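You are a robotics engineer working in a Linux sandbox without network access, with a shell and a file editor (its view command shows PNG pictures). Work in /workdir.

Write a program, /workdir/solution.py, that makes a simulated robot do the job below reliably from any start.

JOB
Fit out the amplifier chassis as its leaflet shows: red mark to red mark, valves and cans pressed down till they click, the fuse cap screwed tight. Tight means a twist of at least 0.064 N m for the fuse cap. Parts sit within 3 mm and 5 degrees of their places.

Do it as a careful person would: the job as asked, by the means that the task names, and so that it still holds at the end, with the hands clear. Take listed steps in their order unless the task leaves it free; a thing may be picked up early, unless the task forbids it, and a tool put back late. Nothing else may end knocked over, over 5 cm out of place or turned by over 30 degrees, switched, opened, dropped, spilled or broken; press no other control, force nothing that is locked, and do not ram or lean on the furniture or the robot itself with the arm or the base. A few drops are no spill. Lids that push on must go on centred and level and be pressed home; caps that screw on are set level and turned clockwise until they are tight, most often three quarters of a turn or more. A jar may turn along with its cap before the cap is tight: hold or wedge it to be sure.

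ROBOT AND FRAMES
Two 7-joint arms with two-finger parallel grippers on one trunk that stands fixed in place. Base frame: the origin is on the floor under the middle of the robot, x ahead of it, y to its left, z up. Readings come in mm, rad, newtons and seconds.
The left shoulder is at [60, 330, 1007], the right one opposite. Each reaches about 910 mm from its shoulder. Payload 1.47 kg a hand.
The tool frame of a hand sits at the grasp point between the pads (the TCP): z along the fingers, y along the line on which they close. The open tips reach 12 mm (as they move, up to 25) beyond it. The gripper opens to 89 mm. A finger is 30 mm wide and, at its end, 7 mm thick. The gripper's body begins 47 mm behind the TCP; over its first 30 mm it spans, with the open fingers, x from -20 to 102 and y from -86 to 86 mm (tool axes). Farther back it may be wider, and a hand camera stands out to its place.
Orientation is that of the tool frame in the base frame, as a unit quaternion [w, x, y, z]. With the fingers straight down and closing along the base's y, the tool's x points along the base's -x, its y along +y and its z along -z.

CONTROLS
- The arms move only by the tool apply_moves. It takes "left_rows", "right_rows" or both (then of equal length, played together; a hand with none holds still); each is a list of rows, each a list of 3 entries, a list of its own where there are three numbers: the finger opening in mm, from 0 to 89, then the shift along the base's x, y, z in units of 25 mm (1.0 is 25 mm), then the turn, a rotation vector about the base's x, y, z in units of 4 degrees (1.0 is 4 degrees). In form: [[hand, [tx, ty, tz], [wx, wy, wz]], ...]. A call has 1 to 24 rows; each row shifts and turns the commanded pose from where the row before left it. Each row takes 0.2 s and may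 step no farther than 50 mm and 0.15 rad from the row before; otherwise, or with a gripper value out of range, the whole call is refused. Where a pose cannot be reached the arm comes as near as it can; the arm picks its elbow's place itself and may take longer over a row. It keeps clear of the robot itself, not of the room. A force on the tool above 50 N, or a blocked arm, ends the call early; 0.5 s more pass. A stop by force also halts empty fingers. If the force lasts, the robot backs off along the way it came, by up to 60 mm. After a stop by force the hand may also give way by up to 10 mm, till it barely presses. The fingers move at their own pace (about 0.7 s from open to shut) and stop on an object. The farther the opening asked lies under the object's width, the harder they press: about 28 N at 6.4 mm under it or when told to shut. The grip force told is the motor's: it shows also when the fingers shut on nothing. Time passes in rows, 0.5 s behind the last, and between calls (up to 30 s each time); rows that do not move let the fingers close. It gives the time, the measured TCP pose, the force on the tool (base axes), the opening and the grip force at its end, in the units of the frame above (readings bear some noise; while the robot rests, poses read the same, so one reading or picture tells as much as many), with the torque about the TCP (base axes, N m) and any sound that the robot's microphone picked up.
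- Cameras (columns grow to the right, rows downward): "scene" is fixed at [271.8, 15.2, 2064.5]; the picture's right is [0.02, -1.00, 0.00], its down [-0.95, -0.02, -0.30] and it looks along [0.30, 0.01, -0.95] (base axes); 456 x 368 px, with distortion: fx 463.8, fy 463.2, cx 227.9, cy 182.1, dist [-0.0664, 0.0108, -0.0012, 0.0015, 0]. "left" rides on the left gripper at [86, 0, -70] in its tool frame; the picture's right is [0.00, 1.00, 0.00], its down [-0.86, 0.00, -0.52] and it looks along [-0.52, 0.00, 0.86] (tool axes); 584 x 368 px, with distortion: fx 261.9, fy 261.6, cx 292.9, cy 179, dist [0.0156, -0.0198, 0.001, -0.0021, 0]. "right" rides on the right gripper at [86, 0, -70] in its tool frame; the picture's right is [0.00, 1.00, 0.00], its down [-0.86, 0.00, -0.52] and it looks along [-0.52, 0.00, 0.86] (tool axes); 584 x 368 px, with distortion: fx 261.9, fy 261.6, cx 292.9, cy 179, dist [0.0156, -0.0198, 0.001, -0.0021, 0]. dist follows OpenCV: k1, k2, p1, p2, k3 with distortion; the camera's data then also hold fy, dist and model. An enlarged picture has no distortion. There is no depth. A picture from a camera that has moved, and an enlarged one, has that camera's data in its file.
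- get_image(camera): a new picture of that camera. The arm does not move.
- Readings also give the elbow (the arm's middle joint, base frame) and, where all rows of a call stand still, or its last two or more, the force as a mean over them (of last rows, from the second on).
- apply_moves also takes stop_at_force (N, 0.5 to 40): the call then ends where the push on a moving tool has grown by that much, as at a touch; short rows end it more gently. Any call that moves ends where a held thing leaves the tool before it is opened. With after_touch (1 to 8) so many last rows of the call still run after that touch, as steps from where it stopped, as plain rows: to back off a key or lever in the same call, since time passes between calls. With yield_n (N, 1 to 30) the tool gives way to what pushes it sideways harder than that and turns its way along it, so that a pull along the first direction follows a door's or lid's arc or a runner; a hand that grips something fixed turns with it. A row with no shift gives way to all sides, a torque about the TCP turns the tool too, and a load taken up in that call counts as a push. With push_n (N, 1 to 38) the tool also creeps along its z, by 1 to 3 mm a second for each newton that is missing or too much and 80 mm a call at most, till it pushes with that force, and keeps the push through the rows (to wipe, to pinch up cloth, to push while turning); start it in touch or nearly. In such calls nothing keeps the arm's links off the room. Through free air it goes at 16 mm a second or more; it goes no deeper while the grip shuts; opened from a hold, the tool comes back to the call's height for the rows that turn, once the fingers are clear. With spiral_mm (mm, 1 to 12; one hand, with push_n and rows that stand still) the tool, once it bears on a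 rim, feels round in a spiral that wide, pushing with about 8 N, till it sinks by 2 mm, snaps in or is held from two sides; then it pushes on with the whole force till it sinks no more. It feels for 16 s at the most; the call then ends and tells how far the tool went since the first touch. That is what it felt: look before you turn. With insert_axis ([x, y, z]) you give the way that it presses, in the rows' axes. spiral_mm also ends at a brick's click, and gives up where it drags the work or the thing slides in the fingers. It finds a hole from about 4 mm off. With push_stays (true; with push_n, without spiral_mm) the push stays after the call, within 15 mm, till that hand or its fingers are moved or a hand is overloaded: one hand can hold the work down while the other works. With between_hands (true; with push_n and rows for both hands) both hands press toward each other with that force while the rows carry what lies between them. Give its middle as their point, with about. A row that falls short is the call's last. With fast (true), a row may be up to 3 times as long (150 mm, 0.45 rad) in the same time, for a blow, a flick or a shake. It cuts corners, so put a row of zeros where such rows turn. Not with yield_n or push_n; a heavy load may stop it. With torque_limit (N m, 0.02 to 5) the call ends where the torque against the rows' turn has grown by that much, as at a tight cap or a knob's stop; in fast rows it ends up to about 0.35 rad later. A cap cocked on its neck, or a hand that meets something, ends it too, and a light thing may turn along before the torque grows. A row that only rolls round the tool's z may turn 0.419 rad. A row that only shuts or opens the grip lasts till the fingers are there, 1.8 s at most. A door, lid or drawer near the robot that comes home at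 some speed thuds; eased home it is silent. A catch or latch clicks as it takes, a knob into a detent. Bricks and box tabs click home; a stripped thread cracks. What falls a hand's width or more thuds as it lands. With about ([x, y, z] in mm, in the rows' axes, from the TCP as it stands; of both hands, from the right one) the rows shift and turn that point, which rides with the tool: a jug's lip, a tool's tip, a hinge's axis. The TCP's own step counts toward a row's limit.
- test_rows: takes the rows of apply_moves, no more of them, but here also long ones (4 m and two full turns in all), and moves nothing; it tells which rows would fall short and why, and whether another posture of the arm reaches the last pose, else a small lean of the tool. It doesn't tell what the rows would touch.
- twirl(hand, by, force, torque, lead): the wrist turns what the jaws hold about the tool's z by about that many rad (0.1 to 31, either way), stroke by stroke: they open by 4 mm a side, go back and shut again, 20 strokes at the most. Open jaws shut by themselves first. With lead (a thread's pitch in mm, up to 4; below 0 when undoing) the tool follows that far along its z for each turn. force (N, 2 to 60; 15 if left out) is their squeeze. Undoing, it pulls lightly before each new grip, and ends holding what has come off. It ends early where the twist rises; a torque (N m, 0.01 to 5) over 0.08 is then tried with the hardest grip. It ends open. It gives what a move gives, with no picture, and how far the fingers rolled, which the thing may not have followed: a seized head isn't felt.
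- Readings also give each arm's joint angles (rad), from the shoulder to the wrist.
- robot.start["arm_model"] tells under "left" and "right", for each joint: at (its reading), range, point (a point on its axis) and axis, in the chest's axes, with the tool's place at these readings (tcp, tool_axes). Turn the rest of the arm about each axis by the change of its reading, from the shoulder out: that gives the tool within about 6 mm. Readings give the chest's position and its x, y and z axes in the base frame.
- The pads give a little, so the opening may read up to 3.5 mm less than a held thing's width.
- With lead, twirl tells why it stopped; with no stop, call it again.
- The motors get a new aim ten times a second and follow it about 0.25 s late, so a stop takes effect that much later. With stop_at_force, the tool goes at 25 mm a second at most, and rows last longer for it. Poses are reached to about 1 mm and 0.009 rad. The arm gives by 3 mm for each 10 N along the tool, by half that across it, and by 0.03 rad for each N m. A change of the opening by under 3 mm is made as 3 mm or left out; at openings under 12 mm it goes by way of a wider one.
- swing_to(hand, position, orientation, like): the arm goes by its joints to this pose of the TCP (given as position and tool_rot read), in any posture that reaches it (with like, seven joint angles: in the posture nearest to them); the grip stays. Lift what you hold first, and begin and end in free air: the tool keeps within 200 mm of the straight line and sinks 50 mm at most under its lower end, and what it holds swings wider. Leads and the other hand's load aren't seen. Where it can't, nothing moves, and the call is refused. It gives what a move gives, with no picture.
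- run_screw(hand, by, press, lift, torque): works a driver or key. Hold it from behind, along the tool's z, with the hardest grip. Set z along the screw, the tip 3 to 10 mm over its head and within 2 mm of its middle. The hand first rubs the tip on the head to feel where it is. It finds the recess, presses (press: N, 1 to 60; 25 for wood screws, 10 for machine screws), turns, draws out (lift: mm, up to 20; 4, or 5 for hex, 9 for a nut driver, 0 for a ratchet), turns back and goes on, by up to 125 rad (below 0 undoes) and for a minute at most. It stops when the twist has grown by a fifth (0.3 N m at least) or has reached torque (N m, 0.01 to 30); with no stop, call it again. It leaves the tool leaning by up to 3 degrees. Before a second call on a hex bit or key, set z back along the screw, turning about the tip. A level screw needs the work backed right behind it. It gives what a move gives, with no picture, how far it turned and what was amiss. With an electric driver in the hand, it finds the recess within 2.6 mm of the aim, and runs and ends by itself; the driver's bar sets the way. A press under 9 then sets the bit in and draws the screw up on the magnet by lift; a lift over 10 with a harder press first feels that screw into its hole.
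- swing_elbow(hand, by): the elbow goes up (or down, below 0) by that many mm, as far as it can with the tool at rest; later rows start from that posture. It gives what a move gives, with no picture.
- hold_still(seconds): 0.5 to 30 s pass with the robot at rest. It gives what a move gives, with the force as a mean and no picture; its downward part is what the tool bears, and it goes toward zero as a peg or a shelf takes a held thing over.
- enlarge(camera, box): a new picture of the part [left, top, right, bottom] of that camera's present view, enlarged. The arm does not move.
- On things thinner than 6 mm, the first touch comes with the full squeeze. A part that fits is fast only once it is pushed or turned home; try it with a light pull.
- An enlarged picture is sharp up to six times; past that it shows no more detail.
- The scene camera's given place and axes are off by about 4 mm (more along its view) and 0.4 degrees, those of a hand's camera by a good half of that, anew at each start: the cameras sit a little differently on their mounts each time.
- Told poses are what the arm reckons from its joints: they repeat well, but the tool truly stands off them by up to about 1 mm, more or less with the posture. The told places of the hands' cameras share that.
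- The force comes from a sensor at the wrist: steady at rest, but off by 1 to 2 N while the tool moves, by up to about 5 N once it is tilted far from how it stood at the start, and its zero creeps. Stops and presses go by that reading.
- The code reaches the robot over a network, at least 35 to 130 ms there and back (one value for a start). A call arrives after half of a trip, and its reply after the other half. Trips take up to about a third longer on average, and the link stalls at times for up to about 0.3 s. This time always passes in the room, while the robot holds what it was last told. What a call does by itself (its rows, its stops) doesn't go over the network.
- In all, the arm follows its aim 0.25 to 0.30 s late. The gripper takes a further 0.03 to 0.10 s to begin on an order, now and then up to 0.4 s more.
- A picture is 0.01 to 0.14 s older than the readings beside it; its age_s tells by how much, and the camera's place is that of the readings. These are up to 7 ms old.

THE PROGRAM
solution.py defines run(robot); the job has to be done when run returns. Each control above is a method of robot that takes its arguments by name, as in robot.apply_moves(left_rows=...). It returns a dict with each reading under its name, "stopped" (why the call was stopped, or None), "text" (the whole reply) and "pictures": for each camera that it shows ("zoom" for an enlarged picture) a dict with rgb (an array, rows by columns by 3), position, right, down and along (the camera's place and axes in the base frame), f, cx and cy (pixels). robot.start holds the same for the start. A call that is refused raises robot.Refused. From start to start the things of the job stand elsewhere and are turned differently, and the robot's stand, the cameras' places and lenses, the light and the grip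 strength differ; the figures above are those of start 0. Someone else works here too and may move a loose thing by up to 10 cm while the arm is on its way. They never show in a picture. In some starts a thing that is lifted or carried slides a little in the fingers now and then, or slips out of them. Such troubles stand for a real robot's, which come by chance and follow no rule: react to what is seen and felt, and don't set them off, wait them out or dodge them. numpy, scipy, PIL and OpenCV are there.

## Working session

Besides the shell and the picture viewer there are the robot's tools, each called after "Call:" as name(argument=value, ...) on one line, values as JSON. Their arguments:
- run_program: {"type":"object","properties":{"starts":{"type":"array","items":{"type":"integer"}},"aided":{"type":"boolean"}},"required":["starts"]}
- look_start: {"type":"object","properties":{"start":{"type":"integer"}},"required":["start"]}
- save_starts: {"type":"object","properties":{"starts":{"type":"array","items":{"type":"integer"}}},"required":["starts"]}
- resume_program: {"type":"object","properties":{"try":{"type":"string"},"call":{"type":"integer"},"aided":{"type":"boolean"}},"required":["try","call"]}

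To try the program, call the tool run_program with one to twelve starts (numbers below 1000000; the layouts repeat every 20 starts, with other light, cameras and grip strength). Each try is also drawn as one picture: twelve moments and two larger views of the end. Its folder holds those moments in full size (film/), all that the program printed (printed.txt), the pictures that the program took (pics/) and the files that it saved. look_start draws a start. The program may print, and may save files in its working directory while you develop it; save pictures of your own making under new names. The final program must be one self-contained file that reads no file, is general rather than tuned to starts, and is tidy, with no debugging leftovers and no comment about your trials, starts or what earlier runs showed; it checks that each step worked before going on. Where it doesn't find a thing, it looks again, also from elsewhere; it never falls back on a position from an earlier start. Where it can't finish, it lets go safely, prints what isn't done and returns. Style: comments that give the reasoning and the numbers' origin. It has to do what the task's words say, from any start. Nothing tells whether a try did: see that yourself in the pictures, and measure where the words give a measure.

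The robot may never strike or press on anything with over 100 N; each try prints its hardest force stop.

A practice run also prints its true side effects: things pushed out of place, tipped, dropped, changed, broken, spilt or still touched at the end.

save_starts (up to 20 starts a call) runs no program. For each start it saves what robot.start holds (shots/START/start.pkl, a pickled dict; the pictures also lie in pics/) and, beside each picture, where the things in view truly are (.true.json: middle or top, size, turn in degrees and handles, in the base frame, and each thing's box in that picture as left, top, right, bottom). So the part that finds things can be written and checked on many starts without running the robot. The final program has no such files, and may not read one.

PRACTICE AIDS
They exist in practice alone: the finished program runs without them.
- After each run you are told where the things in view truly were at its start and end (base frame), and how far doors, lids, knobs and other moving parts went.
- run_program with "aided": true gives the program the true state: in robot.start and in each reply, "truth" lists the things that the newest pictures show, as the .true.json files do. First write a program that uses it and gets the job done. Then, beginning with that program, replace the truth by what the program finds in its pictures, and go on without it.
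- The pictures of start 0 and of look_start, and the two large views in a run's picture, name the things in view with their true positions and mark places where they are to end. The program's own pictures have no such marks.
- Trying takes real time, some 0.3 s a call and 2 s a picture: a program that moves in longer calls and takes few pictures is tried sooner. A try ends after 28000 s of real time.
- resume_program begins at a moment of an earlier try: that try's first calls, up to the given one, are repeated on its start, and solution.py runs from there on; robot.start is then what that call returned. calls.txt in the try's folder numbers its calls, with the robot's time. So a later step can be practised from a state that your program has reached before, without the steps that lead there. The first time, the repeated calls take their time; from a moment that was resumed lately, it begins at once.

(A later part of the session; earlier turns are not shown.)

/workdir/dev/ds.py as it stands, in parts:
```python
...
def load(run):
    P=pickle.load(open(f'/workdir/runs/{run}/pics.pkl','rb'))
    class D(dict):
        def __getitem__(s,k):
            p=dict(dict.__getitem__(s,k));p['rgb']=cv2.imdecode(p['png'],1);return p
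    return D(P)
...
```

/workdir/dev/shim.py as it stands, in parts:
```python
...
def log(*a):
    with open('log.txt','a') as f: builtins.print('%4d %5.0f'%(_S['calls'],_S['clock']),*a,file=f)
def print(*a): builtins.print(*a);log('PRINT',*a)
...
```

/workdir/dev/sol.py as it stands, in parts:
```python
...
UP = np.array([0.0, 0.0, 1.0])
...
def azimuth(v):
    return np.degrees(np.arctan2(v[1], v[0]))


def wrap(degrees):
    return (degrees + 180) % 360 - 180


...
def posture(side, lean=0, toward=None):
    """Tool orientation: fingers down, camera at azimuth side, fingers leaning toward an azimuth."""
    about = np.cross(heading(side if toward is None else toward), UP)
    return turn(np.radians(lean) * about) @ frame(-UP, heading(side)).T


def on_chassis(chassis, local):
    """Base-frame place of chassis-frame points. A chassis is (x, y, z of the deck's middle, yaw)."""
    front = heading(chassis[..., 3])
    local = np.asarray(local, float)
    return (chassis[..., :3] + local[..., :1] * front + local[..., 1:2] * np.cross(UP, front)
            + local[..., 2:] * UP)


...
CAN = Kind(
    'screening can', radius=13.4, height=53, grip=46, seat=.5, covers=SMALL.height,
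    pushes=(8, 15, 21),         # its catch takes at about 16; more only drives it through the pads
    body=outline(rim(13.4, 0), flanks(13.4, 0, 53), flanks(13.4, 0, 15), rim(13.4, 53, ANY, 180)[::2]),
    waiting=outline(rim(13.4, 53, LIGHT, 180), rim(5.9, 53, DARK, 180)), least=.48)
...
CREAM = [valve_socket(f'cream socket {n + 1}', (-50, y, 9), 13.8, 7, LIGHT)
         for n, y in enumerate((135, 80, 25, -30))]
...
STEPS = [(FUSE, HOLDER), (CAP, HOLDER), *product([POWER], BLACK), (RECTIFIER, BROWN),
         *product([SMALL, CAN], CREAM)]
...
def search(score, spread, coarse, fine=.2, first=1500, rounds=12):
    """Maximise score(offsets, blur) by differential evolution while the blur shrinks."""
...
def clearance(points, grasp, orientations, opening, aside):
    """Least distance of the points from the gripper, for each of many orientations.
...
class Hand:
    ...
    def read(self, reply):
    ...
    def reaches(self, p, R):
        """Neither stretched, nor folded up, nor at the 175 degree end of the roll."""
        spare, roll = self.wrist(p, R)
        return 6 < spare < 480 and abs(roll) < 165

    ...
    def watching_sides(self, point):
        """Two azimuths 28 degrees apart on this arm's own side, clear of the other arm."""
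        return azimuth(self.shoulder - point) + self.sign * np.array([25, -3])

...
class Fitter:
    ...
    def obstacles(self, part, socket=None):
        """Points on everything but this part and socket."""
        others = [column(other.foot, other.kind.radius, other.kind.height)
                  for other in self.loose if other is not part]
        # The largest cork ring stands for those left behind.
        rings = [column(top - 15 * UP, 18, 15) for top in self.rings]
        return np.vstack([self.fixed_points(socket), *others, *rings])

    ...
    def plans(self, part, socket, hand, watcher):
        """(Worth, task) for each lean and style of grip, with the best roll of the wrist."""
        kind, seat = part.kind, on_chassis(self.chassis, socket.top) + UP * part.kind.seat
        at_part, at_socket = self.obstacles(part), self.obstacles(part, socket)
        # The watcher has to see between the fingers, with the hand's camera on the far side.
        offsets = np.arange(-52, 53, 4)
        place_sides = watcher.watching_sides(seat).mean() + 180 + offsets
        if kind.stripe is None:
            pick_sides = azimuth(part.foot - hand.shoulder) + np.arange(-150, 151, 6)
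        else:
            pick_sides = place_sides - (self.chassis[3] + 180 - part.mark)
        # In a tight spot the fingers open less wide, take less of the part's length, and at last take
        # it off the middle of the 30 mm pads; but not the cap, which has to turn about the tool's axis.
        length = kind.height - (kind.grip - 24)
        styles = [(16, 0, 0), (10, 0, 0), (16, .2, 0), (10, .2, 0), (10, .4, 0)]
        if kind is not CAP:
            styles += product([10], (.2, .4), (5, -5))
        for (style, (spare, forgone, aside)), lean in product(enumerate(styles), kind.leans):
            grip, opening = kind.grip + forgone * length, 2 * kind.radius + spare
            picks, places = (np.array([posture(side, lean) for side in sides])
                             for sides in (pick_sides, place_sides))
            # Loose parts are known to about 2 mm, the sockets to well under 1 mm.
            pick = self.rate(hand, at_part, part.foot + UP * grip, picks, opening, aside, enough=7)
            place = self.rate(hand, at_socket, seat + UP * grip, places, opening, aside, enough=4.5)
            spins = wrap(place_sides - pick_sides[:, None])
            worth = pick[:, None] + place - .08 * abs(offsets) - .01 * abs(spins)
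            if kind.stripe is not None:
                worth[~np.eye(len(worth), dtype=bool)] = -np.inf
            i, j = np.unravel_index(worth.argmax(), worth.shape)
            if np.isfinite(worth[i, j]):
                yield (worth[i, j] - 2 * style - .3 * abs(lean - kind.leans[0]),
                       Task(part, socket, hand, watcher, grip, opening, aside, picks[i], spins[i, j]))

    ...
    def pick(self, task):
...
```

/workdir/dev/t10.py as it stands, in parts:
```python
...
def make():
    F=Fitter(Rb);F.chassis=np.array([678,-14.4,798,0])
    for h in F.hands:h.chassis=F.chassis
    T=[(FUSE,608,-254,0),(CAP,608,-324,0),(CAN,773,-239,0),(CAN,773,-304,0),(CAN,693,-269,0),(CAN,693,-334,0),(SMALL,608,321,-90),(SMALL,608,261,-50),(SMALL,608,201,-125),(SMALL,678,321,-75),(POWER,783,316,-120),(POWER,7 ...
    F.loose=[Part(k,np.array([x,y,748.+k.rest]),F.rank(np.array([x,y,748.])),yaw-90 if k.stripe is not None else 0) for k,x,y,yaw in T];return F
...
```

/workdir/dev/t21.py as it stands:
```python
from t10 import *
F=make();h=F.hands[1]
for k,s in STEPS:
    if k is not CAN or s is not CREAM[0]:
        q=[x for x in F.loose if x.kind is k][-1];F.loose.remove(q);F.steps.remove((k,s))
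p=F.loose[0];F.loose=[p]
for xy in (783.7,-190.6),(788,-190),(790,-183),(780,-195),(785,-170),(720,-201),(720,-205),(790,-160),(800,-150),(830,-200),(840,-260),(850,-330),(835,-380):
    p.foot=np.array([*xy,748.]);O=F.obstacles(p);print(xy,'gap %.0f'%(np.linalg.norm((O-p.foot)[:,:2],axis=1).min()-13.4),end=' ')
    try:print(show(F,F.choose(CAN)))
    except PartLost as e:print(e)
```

Call:
run_program(starts=[32,33,34,35,36,37,38,39,40,41,42,43])

```text
start 32: the program ran to its end; ended at 637 s after 406 calls; force stops 0; side effects: none; picture: runs/027_start32/film.png
truly, at the start (base frame, mm): fuse middle [608.0, -254.0, 764.0], turned -90.0 degrees; small valve middle [608.0, 321.0, 779.0], turned -90.0 degrees; small valve middle [608.0, 261.0, 779.0], turned -50.0 degrees; small valve middle [608.0, 201.0, 779.0], turned -125.0 degrees; small valve middle [678.0, 321.0, 779.0], turned -75.0 degrees; screening can middle [773.0, -239.0, 774.0], turned -90.0 degrees; screening can middle [773.0, -304.0, 774.0], turned -90.0 degrees; screening can middle [693.0, -269.0, 774.0], turned -90.0 degrees; screening can middle [693.0, -334.0, 774.0], turned -90.0 degrees; power valve middle [783.0, 316.0, 803.0], turned -120.0 degrees; power valve middle [763.0, 241.0, 803.0], turned -65.0 degrees; rectifier valve middle [683.0, 206.0, 792.0], turned -45.0 degrees; fuse cap middle [608.0, -324.0, 761.0], turned -90.0 degrees; amplifier chassis middle [678.0, -14.0, 803.0], turned -90.0 degrees; amplifier board middle [698.0, -14.0, 751.0], turned -90.0 degrees
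truly, at the end (base frame, mm): small valve middle [628.0, 121.0, 828.0], turned -91.0 degrees; small valve middle [628.0, 65.0, 828.0], turned -91.0 degrees; small valve middle [628.0, 10.0, 828.0], turned -91.0 degrees; screening can middle [628.0, 121.0, 834.0], turned -135.0 degrees; screening can middle [628.0, 66.0, 834.0], turned -92.0 degrees; screening can middle [628.0, 11.0, 834.0], turned -90.0 degrees; screening can middle [628.0, -44.0, 834.0], turned -91.0 degrees; power valve middle [718.0, 20.0, 852.0], turned -90.0 degrees; power valve middle [718.0, -48.0, 853.0], turned -90.0 degrees; rectifier valve middle [638.0, -150.0, 842.0], turned -91.0 degrees; fuse cap middle [623.0, -96.0, 827.0], turned -92.0 degrees
All parts are fitted.

start 33: the program ran to its end; ended at 668 s after 444 calls; force stops 0; side effects: none; picture: runs/027_start33/film.png
truly, at the start (base frame, mm): fuse middle [608.0, -254.0, 764.0], turned -90.0 degrees; small valve middle [608.0, 321.0, 779.0], turned -90.0 degrees; small valve middle [608.0, 261.0, 779.0], turned -50.0 degrees; small valve middle [608.0, 201.0, 779.0], turned -125.0 degrees; small valve middle [678.0, 321.0, 779.0], turned -75.0 degrees; screening can middle [773.0, -239.0, 774.0], turned -90.0 degrees; screening can middle [773.0, -304.0, 774.0], turned -90.0 degrees; screening can middle [693.0, -269.0, 774.0], turned -90.0 degrees; screening can middle [693.0, -334.0, 774.0], turned -90.0 degrees; power valve middle [783.0, 316.0, 803.0], turned -120.0 degrees; power valve middle [763.0, 241.0, 803.0], turned -65.0 degrees; rectifier valve middle [683.0, 206.0, 792.0], turned -45.0 degrees; fuse cap middle [608.0, -324.0, 761.0], turned -90.0 degrees
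truly, at the end (base frame, mm): small valve middle [628.0, 121.0, 828.0], turned -91.0 degrees; small valve middle [628.0, 66.0, 828.0], turned -91.0 degrees; small valve middle [628.0, 11.0, 828.0], turned -91.0 degrees; screening can middle [628.0, 121.0, 834.0], turned -137.0 degrees; screening can middle [628.0, 66.0, 834.0], turned -92.0 degrees; screening can middle [628.0, 11.0, 834.0], turned -90.0 degrees; screening can middle [628.0, -44.0, 834.0], turned -90.0 degrees; power valve middle [718.0, 20.0, 852.0], turned -91.0 degrees; power valve middle [718.0, -48.0, 853.0], turned -91.0 degrees; rectifier valve middle [638.0, -150.0, 841.0], turned -90.0 degrees; fuse cap middle [623.0, -96.0, 827.0], turned -24.0 degrees
Looking again: the fuse cap is no longer where it was.
All parts are fitted.

start 34: the program ran to its end; ended at 690 s after 435 calls; force stops 0; side effects: none; picture: runs/027_start34/film.png
truly, at the start (base frame, mm): fuse middle [608.0, -254.0, 764.0], turned -90.0 degrees; small valve middle [608.0, 321.0, 779.0], turned -90.0 degrees; small valve middle [608.0, 261.0, 779.0], turned -50.0 degrees; small valve middle [608.0, 201.0, 779.0], turned -125.0 degrees; small valve middle [678.0, 321.0, 779.0], turned -75.0 degrees; screening can middle [773.0, -239.0, 774.0], turned -90.0 degrees; screening can middle [773.0, -304.0, 774.0], turned -90.0 degrees; screening can middle [693.0, -269.0, 774.0], turned -90.0 degrees; screening can middle [693.0, -334.0, 774.0], turned -90.0 degrees; power valve middle [783.0, 316.0, 803.0], turned -120.0 degrees; power valve middle [763.0, 241.0, 803.0], turned -65.0 degrees; rectifier valve middle [683.0, 206.0, 792.0], turned -45.0 degrees; fuse cap middle [608.0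, -324.0, 761.0], turned -90.0 degrees
truly, at the end (base frame, mm): small valve middle [628.0, 121.0, 828.0], turned -90.0 degrees; small valve middle [628.0, 66.0, 828.0], turned -92.0 degrees; small valve middle [628.0, 11.0, 828.0], turned -91.0 degrees; screening can middle [628.0, 121.0, 834.0], turned -136.0 degrees; screening can middle [628.0, 66.0, 834.0], turned -92.0 degrees; screening can middle [628.0, 11.0, 834.0], turned -97.0 degrees; screening can middle [628.0, -44.0, 834.0], turned -90.0 degrees; power valve middle [718.0, 20.0, 853.0], turned -90.0 degrees; power valve middle [718.0, -48.0, 853.0], turned -90.0 degrees; rectifier valve middle [638.0, -150.0, 842.0], turned -90.0 degrees; fuse cap middle [623.0, -96.0, 827.0], turned -93.0 degrees
All parts are fitted.

start 35: the program ran to its end; ended at 649 s after 398 calls; force stops 0; side effects: none; picture: runs/027_start35/film.png
truly, at the start (base frame, mm): fuse middle [608.0, -254.0, 764.0], turned -90.0 degrees; small valve middle [608.0, 321.0, 779.0], turned -90.0 degrees; small valve middle [608.0, 261.0, 779.0], turned -50.0 degrees; small valve middle [608.0, 201.0, 779.0], turned -125.0 degrees; small valve middle [678.0, 321.0, 779.0], turned -75.0 degrees; screening can middle [773.0, -239.0, 774.0], turned -90.0 degrees; screening can middle [773.0, -304.0, 774.0], turned -90.0 degrees; screening can middle [693.0, -269.0, 774.0], turned -90.0 degrees; screening can middle [693.0, -334.0, 774.0], turned -90.0 degrees; power valve middle [783.0, 316.0, 803.0], turned -120.0 degrees; power valve middle [763.0, 241.0, 803.0], turned -65.0 degrees; rectifier valve middle [683.0, 206.0, 792.0], turned -45.0 degrees; fuse cap middle [608.0, -324.0, 761.0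], turned -90.0 degrees
truly, at the end (base frame, mm): small valve middle [629.0, 121.0, 828.0], turned -91.0 degrees; small valve middle [629.0, 66.0, 828.0], turned -91.0 degrees; small valve middle [629.0, 11.0, 828.0], turned -91.0 degrees; screening can middle [628.0, 121.0, 834.0], turned -136.0 degrees; screening can middle [628.0, 66.0, 834.0], turned -97.0 degrees; screening can middle [628.0, 11.0, 834.0], turned -90.0 degrees; screening can middle [628.0, -44.0, 834.0], turned -90.0 degrees; power valve middle [718.0, 20.0, 853.0], turned -90.0 degrees; power valve middle [718.0, -48.0, 853.0], turned -89.0 degrees; rectifier valve middle [638.0, -150.0, 841.0], turned -91.0 degrees; fuse cap middle [623.0, -96.0, 827.0], turned -93.0 degrees
All parts are fitted.

start 36: the program ran to its end; ended at 634 s after 394 calls; force stops 0; side effects: none; picture: runs/027_start36/film.png
truly, at the start (base frame, mm): fuse middle [608.0, -254.0, 764.0], turned -90.0 degrees; small valve middle [608.0, 321.0, 779.0], turned -90.0 degrees; small valve middle [608.0, 261.0, 779.0], turned -50.0 degrees; small valve middle [608.0, 201.0, 779.0], turned -125.0 degrees; small valve middle [678.0, 321.0, 779.0], turned -75.0 degrees; screening can middle [773.0, -239.0, 774.0], turned -90.0 degrees; screening can middle [773.0, -304.0, 774.0], turned -90.0 degrees; screening can middle [693.0, -269.0, 774.0], turned -90.0 degrees; screening can middle [693.0, -334.0, 774.0], turned -90.0 degrees; power valve middle [783.0, 316.0, 803.0], turned -120.0 degrees; power valve middle [763.0, 241.0, 803.0], turned -65.0 degrees; rectifier valve middle [683.0, 206.0, 792.0], turned -45.0 degrees; fuse cap middle [608.0, -324.0, 761.0], turned -90.0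 degrees
truly, at the end (base frame, mm): small valve middle [629.0, 121.0, 828.0], turned -91.0 degrees; small valve middle [629.0, 66.0, 828.0], turned -91.0 degrees; small valve middle [628.0, 11.0, 828.0], turned -91.0 degrees; screening can middle [628.0, 121.0, 834.0], turned -136.0 degrees; screening can middle [628.0, 66.0, 834.0], turned -92.0 degrees; screening can middle [628.0, 11.0, 834.0], turned -90.0 degrees; screening can middle [628.0, -44.0, 834.0], turned -90.0 degrees; power valve middle [719.0, 20.0, 853.0], turned -90.0 degrees; power valve middle [718.0, -48.0, 853.0], turned -91.0 degrees; rectifier valve middle [638.0, -150.0, 842.0], turned -90.0 degrees; fuse cap middle [623.0, -96.0, 827.0], turned -93.0 degrees
All parts are fitted.

start 37: the program ran to its end; ended at 679 s after 425 calls; force stops 0; side effects: none; picture: runs/027_start37/film.png
truly, at the start (base frame, mm): fuse middle [608.0, -254.0, 764.0], turned -90.0 degrees; small valve middle [608.0, 321.0, 779.0], turned -90.0 degrees; small valve middle [608.0, 261.0, 779.0], turned -50.0 degrees; small valve middle [608.0, 201.0, 779.0], turned -125.0 degrees; small valve middle [678.0, 321.0, 779.0], turned -75.0 degrees; screening can middle [773.0, -239.0, 774.0], turned -90.0 degrees; screening can middle [773.0, -304.0, 774.0], turned -90.0 degrees; screening can middle [693.0, -269.0, 774.0], turned -90.0 degrees; screening can middle [693.0, -334.0, 774.0], turned -90.0 degrees; power valve middle [783.0, 316.0, 803.0], turned -120.0 degrees; power valve middle [763.0, 241.0, 803.0], turned -65.0 degrees; rectifier valve middle [683.0, 206.0, 792.0], turned -45.0 degrees; fuse cap middle [608.0, -324.0, 761.0], turned -90.0 degrees; amplifier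 chassis middle [678.0, -14.0, 803.0], turned -90.0 degrees
truly, at the end (base frame, mm): small valve middle [628.0, 121.0, 828.0], turned -91.0 degrees; small valve middle [628.0, 66.0, 828.0], turned -91.0 degrees; small valve middle [628.0, 11.0, 828.0], turned -91.0 degrees; small valve middle [628.0, -44.0, 828.0], turned -90.0 degrees; screening can middle [628.0, 121.0, 834.0], turned -136.0 degrees; screening can middle [628.0, 66.0, 834.0], turned -92.0 degrees; screening can middle [628.0, 11.0, 834.0], turned -90.0 degrees; screening can middle [628.0, -44.0, 834.0], turned -90.0 degrees; power valve middle [718.0, 20.0, 852.0], turned -91.0 degrees; power valve middle [718.0, -48.0, 853.0], turned -90.0 degrees; rectifier valve middle [638.0, -150.0, 842.0], turned -91.0 degrees; fuse cap middle [623.0, -96.0, 827.0], turned -93.0 degrees
All parts are fitted.

start 38: the program ran to its end; ended at 646 s after 420 calls; force stops 0; side effects: none; picture: runs/027_start38/film.png
truly, at the start (base frame, mm): fuse middle [608.0, -254.0, 764.0], turned -90.0 degrees; small valve middle [608.0, 321.0, 779.0], turned -90.0 degrees; small valve middle [608.0, 261.0, 779.0], turned -50.0 degrees; small valve middle [608.0, 201.0, 779.0], turned -125.0 degrees; small valve middle [678.0, 321.0, 779.0], turned -75.0 degrees; screening can middle [773.0, -239.0, 774.0], turned -90.0 degrees; screening can middle [773.0, -304.0, 774.0], turned -90.0 degrees; screening can middle [693.0, -269.0, 774.0], turned -90.0 degrees; screening can middle [693.0, -334.0, 774.0], turned -90.0 degrees; power valve middle [783.0, 316.0, 803.0], turned -120.0 degrees; power valve middle [763.0, 241.0, 803.0], turned -65.0 degrees; rectifier valve middle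 [683.0, 206.0, 792.0], turned -45.0 degrees; fuse cap middle [608.0, -324.0, 761.0], turned -90.0 degrees; amplifier chassis middle [678.0, -14.0, 803.0], turned -90.0 degrees; amplifier board middle [698.0, -14.0, 751.0], turned -90.0 degrees
truly, at the end (base frame, mm): small valve middle [628.0, 121.0, 828.0], turned -91.0 degrees; small valve middle [628.0, 66.0, 828.0], turned -91.0 degrees; small valve middle [628.0, 11.0, 828.0], turned -91.0 degrees; small valve middle [629.0, -45.0, 828.0], turned -90.0 degrees; screening can middle [628.0, 121.0, 834.0], turned -135.0 degrees; screening can middle [628.0, 66.0, 834.0], turned -93.0 degrees; screening can middle [628.0, 11.0, 834.0], turned -90.0 degrees; screening can middle [628.0, -44.0, 834.0], turned -90.0 degrees; power valve middle [718.0, 20.0, 853.0], turned -90.0 degrees; power valve middle [718.0, -48.0, 853.0], turned -90.0 degrees; rectifier valve middle [638.0, -150.0, 841.0], turned -91.0 degrees; fuse cap middle [623.0, -96.0, 827.0], turned -92.0 degrees
All parts are fitted.

start 39: the program ran to its end; ended at 661 s after 408 calls; force stops 0; side effects: none; picture: runs/027_start39/film.png
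truly, at the start (base frame, mm): fuse middle [608.0, -254.0, 764.0], turned -90.0 degrees; small valve middle [608.0, 321.0, 779.0], turned -90.0 degrees; small valve middle [608.0, 261.0, 779.0], turned -50.0 degrees; small valve middle [608.0, 201.0, 779.0], turned -125.0 degrees; small valve middle [678.0, 321.0, 779.0], turned -75.0 degrees; screening can middle [773.0, -239.0, 774.0], turned -90.0 degrees; screening can middle [773.0, -304.0, 774.0], turned -90.0 degrees; screening can middle [693.0, -269.0, 774.0], turned -90.0 degrees; screening can middle [693.0, -334.0, 774.0], turned -90.0 degrees; power valve middle [783.0, 316.0, 803.0], turned -120.0 degrees; power valve middle [763.0, 241.0, 803.0], turned -65.0 degrees; rectifier valve middle [683.0, 206.0, 792.0], turned -45.0 degrees; fuse cap middle [608.0, -324.0, 761.0], turned -90.0 degrees
truly, at the end (base frame, mm): small valve middle [628.0, 121.0, 828.0], turned -91.0 degrees; small valve middle [628.0, 66.0, 828.0], turned -90.0 degrees; small valve middle [628.0, 11.0, 828.0], turned -91.0 degrees; small valve middle [628.0, -44.0, 828.0], turned -90.0 degrees; screening can middle [628.0, 121.0, 834.0], turned -137.0 degrees; screening can middle [628.0, 66.0, 834.0], turned -93.0 degrees; screening can middle [628.0, 11.0, 834.0], turned -96.0 degrees; screening can middle [628.0, -44.0, 834.0], turned -90.0 degrees; power valve middle [718.0, 20.0, 852.0], turned -90.0 degrees; power valve middle [718.0, -48.0, 853.0], turned -90.0 degrees; rectifier valve middle [638.0, -150.0, 841.0], turned -91.0 degrees; fuse cap middle [623.0, -96.0, 827.0], turned -93.0 degrees
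All parts are fitted.

start 40: the program ran to its end; ended at 643 s after 406 calls; force stops 0; side effects: none; picture: runs/027_start40/film.png
truly, at the start (base frame, mm): fuse middle [608.0, -254.0, 764.0], turned -90.0 degrees; small valve middle [608.0, 321.0, 779.0], turned -90.0 degrees; small valve middle [608.0, 261.0, 779.0], turned -50.0 degrees; small valve middle [608.0, 201.0, 779.0], turned -125.0 degrees; small valve middle [678.0, 321.0, 779.0], turned -75.0 degrees; screening can middle [773.0, -239.0, 774.0], turned -90.0 degrees; screening can middle [773.0, -304.0, 774.0], turned -90.0 degrees; screening can middle [693.0, -269.0, 774.0], turned -90.0 degrees; screening can middle [693.0, -334.0, 774.0], turned -90.0 degrees; power valve middle [783.0, 316.0, 803.0], turned -120.0 degrees; power valve middle [763.0, 241.0, 803.0], turned -65.0 degrees; rectifier valve middle [683.0, 206.0, 792.0], turned -45.0 degrees; fuse cap middle [608.0, -324.0, 761.0], turned -90.0 degrees; amplifier chassis middle [678.0, -14.0, 803.0], turned -90.0 degrees
truly, at the end (base frame, mm): fuse middle [623.0, -96.0, 818.0], turned -89.0 degrees; small valve middle [628.0, 121.0, 828.0], turned -92.0 degrees; small valve middle [628.0, 66.0, 828.0], turned -91.0 degrees; small valve middle [628.0, 11.0, 828.0], turned -91.0 degrees; small valve middle [628.0, -44.0, 828.0], turned -90.0 degrees; screening can middle [628.0, 121.0, 834.0], turned -136.0 degrees; screening can middle [628.0, 66.0, 834.0], turned -92.0 degrees; screening can middle [628.0, 11.0, 834.0], turned -90.0 degrees; screening can middle [628.0, -44.0, 834.0], turned -90.0 degrees; power valve middle [718.0, 20.0, 852.0], turned -91.0 degrees; power valve middle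 [718.0, -48.0, 853.0], turned -90.0 degrees; rectifier valve middle [638.0, -150.0, 842.0], turned -91.0 degrees; fuse cap middle [623.0, -96.0, 827.0], turned -93.0 degrees
All parts are fitted.

start 41: the program ran to its end; ended at 637 s after 406 calls; force stops 0; side effects: none; picture: runs/027_start41/film.png
truly, at the start (base frame, mm): fuse middle [608.0, -254.0, 764.0], turned -90.0 degrees; small valve middle [608.0, 321.0, 779.0], turned -90.0 degrees; small valve middle [608.0, 261.0, 779.0], turned -50.0 degrees; small valve middle [608.0, 201.0, 779.0], turned -125.0 degrees; small valve middle [678.0, 321.0, 779.0], turned -75.0 degrees; screening can middle [773.0, -239.0, 774.0], turned -90.0 degrees; screening can middle [773.0, -304.0, 774.0], turned -90.0 degrees; screening can middle [693.0, -269.0, 774.0], turned -90.0 degrees; screening can middle [693.0, -334.0, 774.0], turned -90.0 degrees; power valve middle [783.0, 316.0, 803.0], turned -120.0 degrees; power valve middle [763.0, 241.0, 803.0], turned -65.0 degrees; rectifier valve middle [683.0, 206.0, 792.0], turned -45.0 degrees; fuse cap middle [608.0, -324.0, 761.0], turned -90.0 degrees
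truly, at the end (base frame, mm): small valve middle [628.0, 121.0, 828.0], turned -92.0 degrees; small valve middle [628.0, 66.0, 828.0], turned -91.0 degrees; small valve middle [628.0, 11.0, 828.0], turned -91.0 degrees; screening can middle [628.0, 121.0, 834.0], turned -136.0 degrees; screening can middle [628.0, 66.0, 834.0], turned -93.0 degrees; screening can middle [628.0, 11.0, 834.0], turned -90.0 degrees; screening can middle [628.0, -44.0, 834.0], turned -90.0 degrees; power valve middle [718.0, 19.0, 853.0], turned -91.0 degrees; power valve middle [718.0, -48.0, 853.0], turned -90.0 degrees; rectifier valve middle [638.0, -150.0, 842.0], turned -91.0 degrees; fuse cap middle [623.0, -96.0, 827.0], turned -93.0 degrees
All parts are fitted.

start 42: the program ran to its end; ended at 665 s after 437 calls; force stops 0; side effects: none; picture: runs/027_start42/film.png
truly, at the start (base frame, mm): fuse middle [608.0, -254.0, 764.0], turned -90.0 degrees; small valve middle [608.0, 321.0, 779.0], turned -90.0 degrees; small valve middle [608.0, 261.0, 779.0], turned -50.0 degrees; small valve middle [608.0, 201.0, 779.0], turned -125.0 degrees; small valve middle [678.0, 321.0, 779.0], turned -75.0 degrees; screening can middle [773.0, -239.0, 774.0], turned -90.0 degrees; screening can middle [773.0, -304.0, 774.0], turned -90.0 degrees; screening can middle [693.0, -269.0, 774.0], turned -90.0 degrees; screening can middle [693.0, -334.0, 774.0], turned -90.0 degrees; power valve middle [783.0, 316.0, 803.0], turned -120.0 degrees; power valve middle [763.0, 241.0, 803.0], turned -65.0 degrees; rectifier valve middle [683.0, 206.0, 792.0], turned -45.0 degrees; fuse cap middle [608.0, -324.0, 761.0], turned -90.0 degrees; amplifier chassis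 middle [678.0, -14.0, 803.0], turned -90.0 degrees
truly, at the end (base frame, mm): small valve middle [628.0, 121.0, 828.0], turned -92.0 degrees; small valve middle [629.0, 66.0, 828.0], turned -91.0 degrees; small valve middle [628.0, 11.0, 828.0], turned -91.0 degrees; small valve middle [628.0, -44.0, 828.0], turned -90.0 degrees; screening can middle [628.0, 121.0, 834.0], turned -97.0 degrees; screening can middle [628.0, 66.0, 834.0], turned -93.0 degrees; screening can middle [628.0, 11.0, 834.0], turned -90.0 degrees; screening can middle [628.0, -44.0, 834.0], turned -90.0 degrees; power valve middle [718.0, 20.0, 853.0], turned -91.0 degrees; power valve middle [718.0, -48.0, 852.0], turned -91.0 degrees; rectifier valve middle [638.0, -150.0, 842.0], turned -91.0 degrees; fuse cap middle [623.0, -96.0, 827.0], turned -92.0 degrees
Looking again: the screening can is no longer where it was.
All parts are fitted.

start 43: the program ran to its end; ended at 655 s after 410 calls; force stops 0; side effects: none; picture: runs/027_start43/film.png
truly, at the start (base frame, mm): fuse middle [608.0, -254.0, 764.0], turned -90.0 degrees; small valve middle [608.0, 321.0, 779.0], turned -90.0 degrees; small valve middle [608.0, 261.0, 779.0], turned -50.0 degrees; small valve middle [608.0, 201.0, 779.0], turned -125.0 degrees; small valve middle [678.0, 321.0, 779.0], turned -75.0 degrees; screening can middle [773.0, -239.0, 774.0], turned -90.0 degrees; screening can middle [773.0, -304.0, 774.0], turned -90.0 degrees; screening can middle [693.0, -269.0, 774.0], turned -90.0 degrees; screening can middle [693.0, -334.0, 774.0], turned -90.0 degrees; power valve middle [783.0, 316.0, 803.0], turned -120.0 degrees; power valve middle [763.0, 241.0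, 803.0], turned -65.0 degrees; rectifier valve middle [683.0, 206.0, 792.0], turned -45.0 degrees; fuse cap middle [608.0, -324.0, 761.0], turned -90.0 degrees; amplifier chassis middle [678.0, -14.0, 803.0], turned -90.0 degrees; amplifier board middle [698.0, -14.0, 751.0], turned -90.0 degrees
truly, at the end (base frame, mm): small valve middle [628.0, 121.0, 828.0], turned -91.0 degrees; small valve middle [628.0, 66.0, 828.0], turned -91.0 degrees; small valve middle [628.0, 11.0, 828.0], turned -91.0 degrees; screening can middle [628.0, 121.0, 834.0], turned -136.0 degrees; screening can middle [628.0, 66.0, 834.0], turned -92.0 degrees; screening can middle [628.0, 11.0, 834.0], turned -90.0 degrees; screening can middle [628.0, -44.0, 834.0], turned -90.0 degrees; power valve middle [718.0, 20.0, 853.0], turned -90.0 degrees; power valve middle [718.0, -48.0, 853.0], turned -90.0 degrees; rectifier valve middle [638.0, -150.0, 842.0], turned -91.0 degrees; fuse cap middle [623.0, -96.0, 827.0], turned -92.0 degrees
All parts are fitted.
```

```bash
cd /workdir/runs; cat > ../dev/rep.py <<'E'
import glob,re,sys,numpy as np
for f in sorted(sum((glob.glob(a+'_*/log.txt') for a in sys.argv[1:]),[])):
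    out=[];T=open(f).read()
    for l in T.split('\n'):
        if ' FIT ' in l and ' FIT 1' not in l:
            m=re.search(r'FIT \d (.*?) \[.*?\] d \[(.*?)\] rot \[(.*?)\] q (\S+)',l)
            d=np.array(m[2].split(),float);r=np.array(m[3].split(),float)
            if d[2]<-1.8 or np.linalg.norm(r[:2])>2.5 or abs(r[2])>6 or float(m[4])<.42: out.append('%s d%s r%s q%s'%(m[1][:9],d.round(1),r.round(1),m[4]))
        if 'first touch' in l or 'NOTHOME' in l or 'REFUSED' in l or 'press False' in l or 'inspect False' in l or 'thud' in l or 'crack' in l:out.append(l[11:70].strip())
    F=[(np.linalg.norm(np.array(m[1].split(),float)),np.linalg.norm(np.array(m[2].split(),float)),float(m[3])) for m in re.finditer(r'FIT 1 .*? d \[(.*?)\] rot \[(.*?)\] q (\S+)',T)]
    F=np.array(F).reshape(-1,3)
    print(f[:11],'snaps',T.count(' snap '),'chassis',T.count(' chassis '),'surveys',T.count(' survey'),'home<=%.1f %.1f q>=%.2f'%(F[:,0].max(),F[:,1].max(),F[:,2].min()),'sock>=%s'%min(re.findall(r'socket \[.*\] q (\S+)',T)),re.findall(r'END (.*)',T),*out,sep=' | ')
E
python ../dev/rep.py 027; grep -h "TASK scr" 027_start42/log.txt; grep -h "stock" 027_start33/log.txt | tail -1 | cut -c1-250; python - <<'E'
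import json;d=json.load(open('/workdir/shots/0/pics/'+sorted(f for f in __import__('os').listdir('/workdir/shots/0/pics') if 'scene.true' in f)[0]))
print([t for t in (d if isinstance(d,list) else d.get('things',d)) if 'can' in t['name']][0])
E
```

```text
027_start32 | snaps | 11 | chassis | 1 | surveys | 1 | home<=0.8 1.5 q>=0.50 | sock>=0.36 | ['cpu 38']
027_start33 | snaps | 11 | chassis | 1 | surveys | 2 | home<=0.7 2.3 q>=0.50 | sock>=0.31 | ['cpu 42']
027_start34 | snaps | 11 | chassis | 1 | surveys | 1 | home<=0.6 1.2 q>=0.59 | sock>=0.32 | ['cpu 41'] | screening d[-0.8  1.3  3.8] r[1.8 2.  0. ] q0.47
027_start35 | snaps | 11 | chassis | 1 | surveys | 1 | home<=0.9 2.6 q>=0.51 | sock>=0.31 | ['cpu 40']
027_start36 | snaps | 11 | chassis | 1 | surveys | 1 | home<=0.7 2.3 q>=0.57 | sock>=0.35 | ['cpu 35']
027_start37 | snaps | 11 | chassis | 1 | surveys | 1 | home<=0.9 2.0 q>=0.55 | sock>=0.35 | ['cpu 42'] | rectifier d[-1.2  1.9 -3. ] r[-0.2 -0.2  0.6] q0.65
027_start38 | snaps | 11 | chassis | 1 | surveys | 1 | home<=0.9 2.2 q>=0.58 | sock>=0.30 | ['cpu 42'] | rectifier d[ 1.4 -0.4 -3.3] r[ 0.2 -0.4 -0.4] q0.66
027_start39 | snaps | 11 | chassis | 1 | surveys | 1 | home<=0.6 1.5 q>=0.53 | sock>=0.37 | ['cpu 39'] | power val d[  0.3   0.9 -10.7] r[ 0.5 -0.4  3.8] q0.68
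027_start40 | snaps | 11 | chassis | 1 | surveys | 1 | home<=0.8 1.4 q>=0.51 | sock>=0.32 | ['cpu 38']
027_start41 | snaps | 11 | chassis | 1 | surveys | 1 | home<=0.8 1.3 q>=0.51 | sock>=0.32 | ['cpu 37']
027_start42 | snaps | 11 | chassis | 1 | surveys | 2 | home<=1.0 1.5 q>=0.56 | sock>=0.37 | ['cpu 42'] | power val d[ 0.3  0.7 -5.8] r[ 0.  -0.5  5.1] q0.68
027_start43 | snaps | 11 | chassis | 1 | surveys | 1 | home<=0.8 1.7 q>=0.57 | sock>=0.29 | ['cpu 39']
 297   464 TASK screening can cream socket 1 right [ 773.97 -237.75  746.62] side 37 spin -47 lean 20 grip 46 open 43 aside 0
 317   490 TASK screening can cream socket 1 right [ 808.58 -184.95  746.62] side -1 spin -8 lean 20 grip 58 open 37 aside 0
 342   534 TASK screening can cream socket 2 right [ 774.17 -302.64  746.62] side -40 spin -2 lean 20 grip 46 open 43 aside 0
 372   576 TASK screening can cream socket 3 right [ 694.54 -268.26  746.62] side -42 spin 0 lean 20 grip 46 open 43 aside 0
 409   622 TASK screening can cream socket 4 right [ 694.97 -332.98  746.62] side -42 spin -0 lean 20 grip 46 open 43 aside 0
 122   140 stock power  [782.5 317.1] -119; power  [762.5 240.3] -66; rectif [683.1 206.9] -48; small  [678.1 321.9] -75; small  [607.7 321.9] -90; small  [607.7 262. ] -52; small  [607.7 201.9] -125; screen [ 693.4 -269. ] 90; screen [ 773.4 -303.8]
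{'name': 'screening can', 'centre': [773.0, -239.0, 774.0], 'size': [27.0, 27.0, 53.0], 'yaw': -90.0, 'tilt': 0, 'foot_top_z': [748.0, 801.0], 'box': [311, 150, 323, 164]}
```

View /workdir/runs/027_start42/film.png

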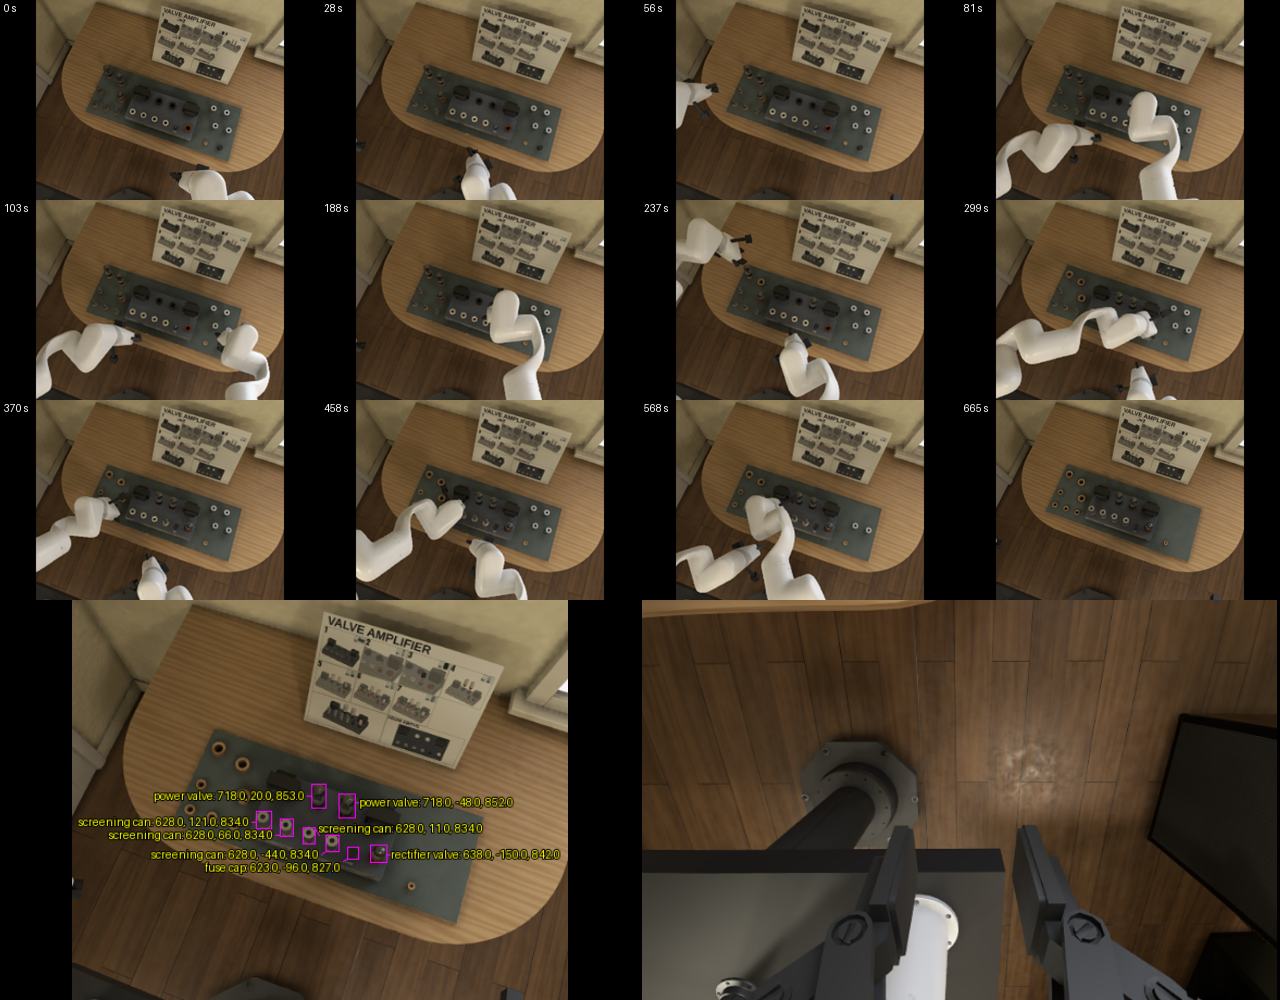

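```bash
cd /workdir/dev; cat > t22.py <<'E'
from t10 import *
F=make();h,w=F.hands[1],F.hands[0]
for k,s in STEPS:
    if k is not CAN:
        q=[x for x in F.loose if x.kind is k][-1];F.loose.remove(q);F.steps.remove((k,s))
for p,s in zip(list(F.loose),CREAM):
    top=on_chassis(F.chassis,s.top);c=w.watching_sides(top).mean()+180;print(p.foot,wrap(c))
    sides=c+np.arange(-52,53,8)
    for spare,forg in (16,0),(10,0),(10,.2):
      for lean in 20,26:
        grip=46+forg*31;R=np.array([posture(a,lean) for a in sides])
        a=clearance(F.obstacles(p),p.foot+UP*grip,R,26.8+spare,0);b=clearance(F.obstacles(p,s),top+UP*grip,R,26.8+spare,0)
        ok=[all(h.reaches(np.r_[q[:2],960],r) for q in(p.foot,top)) for r in R]
        print('  ',spare,forg,lean,' '.join('%d:%.0f/%.0f'%(wrap(x),min(u,20),v) for x,u,v,o in zip(sides,a,b,ok) if o))
    F.loose.remove(p);F.steps.remove((CAN,s))
E
python t22.py
```

```text
[ 773. -239.  748.] -9.258047815971054
   16 0 20 -21:0/7 -13:0/8 -5:0/7 2:0/6 10:0/5 18:2/3 26:4/3 34:7/5 42:12/9
   16 0 26 -29:0/8 -21:0/7 -13:0/8 -5:0/7 2:0/6 10:0/3 18:4/2 26:4/2 34:5/3 42:10/8
   10 0 20 -21:0/10 -13:0/10 -5:0/10 2:1/8 10:3/6 18:4/4 26:6/4 34:8/5 42:12/10
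   10 0 26 -29:0/10 -21:0/10 -13:0/10 -5:0/10 2:1/8 10:3/5 18:5/2 26:4/2 34:5/3 42:10/8
   10 0.2 20 -21:3/11 -13:0/12 -5:0/13 2:1/12 10:3/9 18:3/7 26:7/7 34:11/9 42:14/12
   10 0.2 26 -29:0/11 -21:0/11 -13:0/12 -5:0/13 2:1/11 10:3/9 18:5/7 26:8/6 34:10/8 42:13/11
[ 773. -304.  748.] -13.98208740266341
   16 0 20 -49:18/10 -41:19/5 -33:20/0 -25:20/0 -17:20/1 -9:20/0 -1:20/2 6:20/3 14:20/2 22:20/3 30:20/3 38:20/5
   16 0 26 -49:16/8 -41:16/3 -33:18/0 -25:20/0 -17:20/0 -9:20/0 -1:20/2 6:20/3 14:20/2 22:20/2 30:20/1 38:18/5
   10 0 20 -49:20/10 -41:20/5 -33:20/0 -25:20/0 -17:20/1 -9:20/1 -1:20/3 6:20/5 14:20/5 22:20/4 30:20/4 38:20/7
   10 0 26 -49:19/8 -41:18/3 -33:20/0 -25:20/0 -17:20/0 -9:20/1 -1:20/3 6:20/6 14:20/4 22:20/2 30:20/2 38:19/5
   10 0.2 20 -49:20/12 -41:20/7 -33:20/5 -25:20/3 -17:20/4 -9:20/6 -1:20/7 6:20/8 14:20/8 22:20/7 30:20/7 38:20/7
   10 0.2 26 -49:20/10 -41:20/6 -33:20/3 -25:20/2 -17:20/3 -9:20/5 -1:20/7 6:20/8 14:20/8 22:20/6 30:20/7 38:20/6
[ 693. -269.  748.] -18.369727281940754
   16 0 20 -70:20/15 -62:20/16 -54:18/12 -46:16/8 -38:15/3 -30:14/0 -22:12/0 -14:12/0 -6:11/1 1:10/3 9:8/3 17:6/3 25:5/3 33:7/4
   16 0 26 -62:12/13 -54:11/10 -46:11/6 -38:11/1 -30:11/0 -22:13/0 -14:12/0 -6:11/0 1:10/3 9:7/3 17:4/1 25:4/1 33:4/3
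   10 0 20 -70:20/17 -62:20/16 -54:18/12 -46:17/8 -38:17/3 -30:17/0 -22:15/0 -14:14/0 -6:13/2 1:12/4 9:9/6 17:7/4 25:6/3 33:7/4
   10 0 26 -62:12/13 -54:11/10 -46:11/6 -38:13/1 -30:14/0 -22:15/0 -14:15/0 -6:14/2 1:12/4 9:9/5 17:5/2 25:4/1 33:5/3
   10 0.2 20 -70:20/17 -62:20/16 -54:20/13 -46:17/10 -38:17/6 -30:17/4 -22:17/3 -14:17/5 -6:17/6 1:15/7 9:13/8 17:11/8 25:9/6 33:11/7
   10 0.2 26 -62:14/14 -54:13/11 -46:13/9 -38:15/4 -30:15/3 -22:17/3 -14:18/3 -6:17/6 1:15/8 9:12/9 17:10/7 25:8/6 33:10/7
[ 693. -334.  748.] -22.409769157059486
   16 0 20 -74:20/16 -66:20/12 -58:20/9 -50:20/6 -42:20/5 -34:20/0 -26:20/0 -18:20/0 -10:20/0 -2:20/2 5:20/3 13:20/2 21:20/4 29:20/5
   16 0 26 -74:20/14 -66:20/10 -58:20/7 -50:20/5 -42:20/3 -34:20/0 -26:20/0 -18:20/0 -10:20/0 -2:20/2 5:20/3 13:20/3 21:20/5 29:20/6
   10 0 20 -74:20/16 -66:20/12 -58:20/10 -50:20/7 -42:20/5 -34:20/0 -26:20/0 -18:20/0 -10:20/1 -2:20/3 5:20/5 13:20/5 21:20/5 29:20/7
   10 0 26 -74:20/14 -66:20/10 -58:20/8 -50:20/6 -42:20/4 -34:20/0 -26:20/0 -18:20/0 -10:20/1 -2:20/3 5:20/5 13:20/6 21:20/6 29:20/8
   10 0.2 20 -74:20/15 -66:20/12 -58:20/9 -50:20/7 -42:20/7 -34:20/5 -26:20/3 -18:20/4 -10:20/6 -2:20/7 5:20/8 13:20/9 21:20/7 29:20/7
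   10 0.2 26 -74:20/14 -66:20/11 -58:20/8 -50:20/6 -42:20/6 -34:20/3 -26:20/2 -18:20/3 -10:20/5 -2:20/7 5:20/8 13:20/9 21:20/7 29:20/7
```

```bash
cd /workdir/dev; cp sol.py sol_v4.py; python - <<'E'
s=open('sol.py').read()
def rep(a,b,n=1):
    global s
    assert s.count(a)==n,(a,s.count(a));s=s.replace(a,b)
rep('''            pick_sides = azimuth(part.foot - hand.shoulder) + np.arange(-150, 151, 6)
''','''            pick_sides = place_sides[0] + np.arange(0, 360, 4)
''')
rep('''            spins = wrap(place_sides - pick_sides[:, None])
            worth = pick[:, None] + place - .08 * abs(offsets) - .01 * abs(spins)
''','''            # A part without a mark stays turned as it was laid out, unless that costs 3 mm of room.
            spins = wrap(place_sides - pick_sides[:, None])
            worth = pick[:, None] + place - .08 * abs(offsets) - .01 * abs(spins) + 6 * (abs(spins) < 1)
''')
open('sol.py','w').write(s)
E
python t10.py | head -15; python t21.py
```

```text
[ 86.3   0.3 -71. ] [  60.1  330.2 1006.9]
[array([0.]), array([0.])]
fuse             r [ 608. -254.] fuse holder     side  -26> -26 lean 0 grip 43 open 22 aside 0 clear 33.0 17.3 spare 132 79 0.9s
fuse cap         r [ 608. -324.] fuse holder     side  -26> -26 lean 0 grip 33 open 38 aside 0 clear 20.1 13.6 spare 136 79 0.3s
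power valve      l [763. 241.] black socket 2  side   33>   8 lean 26 grip 67 open 48 aside 0 clear 23.2 10.6 spare 71 25 1.3s
power valve      l [783. 316.] black socket 1  side  -53> -23 lean 20 grip 67 open 48 aside 0 clear 52.7 6.8 spare 26 56 0.9s
rectifier valve  l [683. 206.] brown socket    side   -1> -46 lean 26 grip 52 open 40 aside 0 clear 5.0 9.0 spare 167 56 1.2s
small valve      l [678. 321.] cream socket 4  side   31>  16 lean 20 grip 42 open 37 aside 0 clear 26.9 7.0 spare 147 70 1.3s
small valve      l [608. 201.] cream socket 3  side  -35>  -0 lean 20 grip 42 open 37 aside 0 clear 7.2 6.5 spare 205 117 1.6s
small valve      l [608. 261.] cream socket 2  side   48>   8 lean 20 grip 42 open 37 aside 0 clear 16.1 4.5 spare 182 138 1.3s
small valve      l [608. 321.] cream socket 1  side   39>  39 lean 20 grip 42 open 37 aside 0 clear 24.7 6.2 spare 204 127 1.1s
screening can    r [ 773. -239.] cream socket 1  side   35>  35 lean 20 grip 46 open 43 aside 0 clear 7.2 5.2 spare 54 58 2.8s
screening can    r [ 773. -304.] cream socket 2  side  -42> -42 lean 20 grip 46 open 43 aside 0 clear 18.7 4.9 spare 44 20 1.6s
screening can    r [ 693. -269.] cream socket 3  side  -42> -42 lean 20 grip 46 open 43 aside 0 clear 15.0 5.1 spare 113 54 2.9s
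screening can    r [ 693. -334.] cream socket 4  side  -42> -42 lean 20 grip 46 open 43 aside 0 clear 89.8 4.9 spare 123 85 1.8s
(783.7, -190.6) gap 10 screening can    r [ 783.7 -190.6] cream socket 1  side   -9>  -9 lean 14 grip 58 open 37 aside 5 clear 2.9 9.8 spare 17 12
(788, -190) gap 14 screening can    r [ 788. -190.] cream socket 1  side   -9>  -9 lean 14 grip 52 open 37 aside 5 clear 5.5 8.1 spare 13 12
(790, -183) gap 14 screening can    r [ 790. -183.] cream socket 1  side   -5>  -5 lean 14 grip 52 open 37 aside 5 clear 6.1 7.9 spare 11 15
(780, -195) gap 10 screening can    r [ 780. -195.] cream socket 1  side  -29>  11 lean 14 grip 52 open 37 aside 5 clear 1.6 6.0 spare 11 25
(785, -170) gap 9 screening can    r [ 785. -170.] cream socket 1  side   -1>  -1 lean 14 grip 58 open 37 aside 5 clear 2.2 10.2 spare 14 18
(720, -201) gap 8 screening can    r [ 720. -201.] cream socket 1  side   91>  -9 lean 26 grip 52 open 37 aside -5 clear 3.8 9.2 spare 38 45
(720, -205) gap 12 screening can    r [ 720. -205.] cream socket 1  side   91>  -9 lean 26 grip 52 open 37 aside -5 clear 6.5 9.2 spare 39 45
(790, -160) gap 14 screening can    r [ 790. -160.] cream socket 1  side   -1>  -1 lean 14 grip 58 open 37 aside 0 clear 1.8 10.2 spare 7 18
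(800, -150) gap 24 screening can    r [ 800. -150.] cream socket 1  side   -1>  -1 lean 20 grip 58 open 37 aside 0 clear 4.7 10.2 spare 20 38
(830, -200) gap 57 screening can    r [ 830. -200.] cream socket 1  side   -9>  -9 lean 26 grip 52 open 43 aside 0 clear 7.1 6.7 spare 22 45
(840, -260) gap 98 screening can    r [ 840. -260.] cream socket 1  side  -17> -17 lean 26 grip 46 open 43 aside 0 clear 37.1 4.3 spare 18 33
(850, -330) gap 161 screening can    r [ 850. -330.] cream socket 1  side  -17> -17 lean 26 grip 46 open 43 aside 0 clear 99.0 4.3 spare 14 33
(835, -380) gap 200 screening can    r [ 835. -380.] cream socket 1  side  -21> -21 lean 26 grip 46 open 43 aside 0 clear 99.0 4.7 spare 27 26
```

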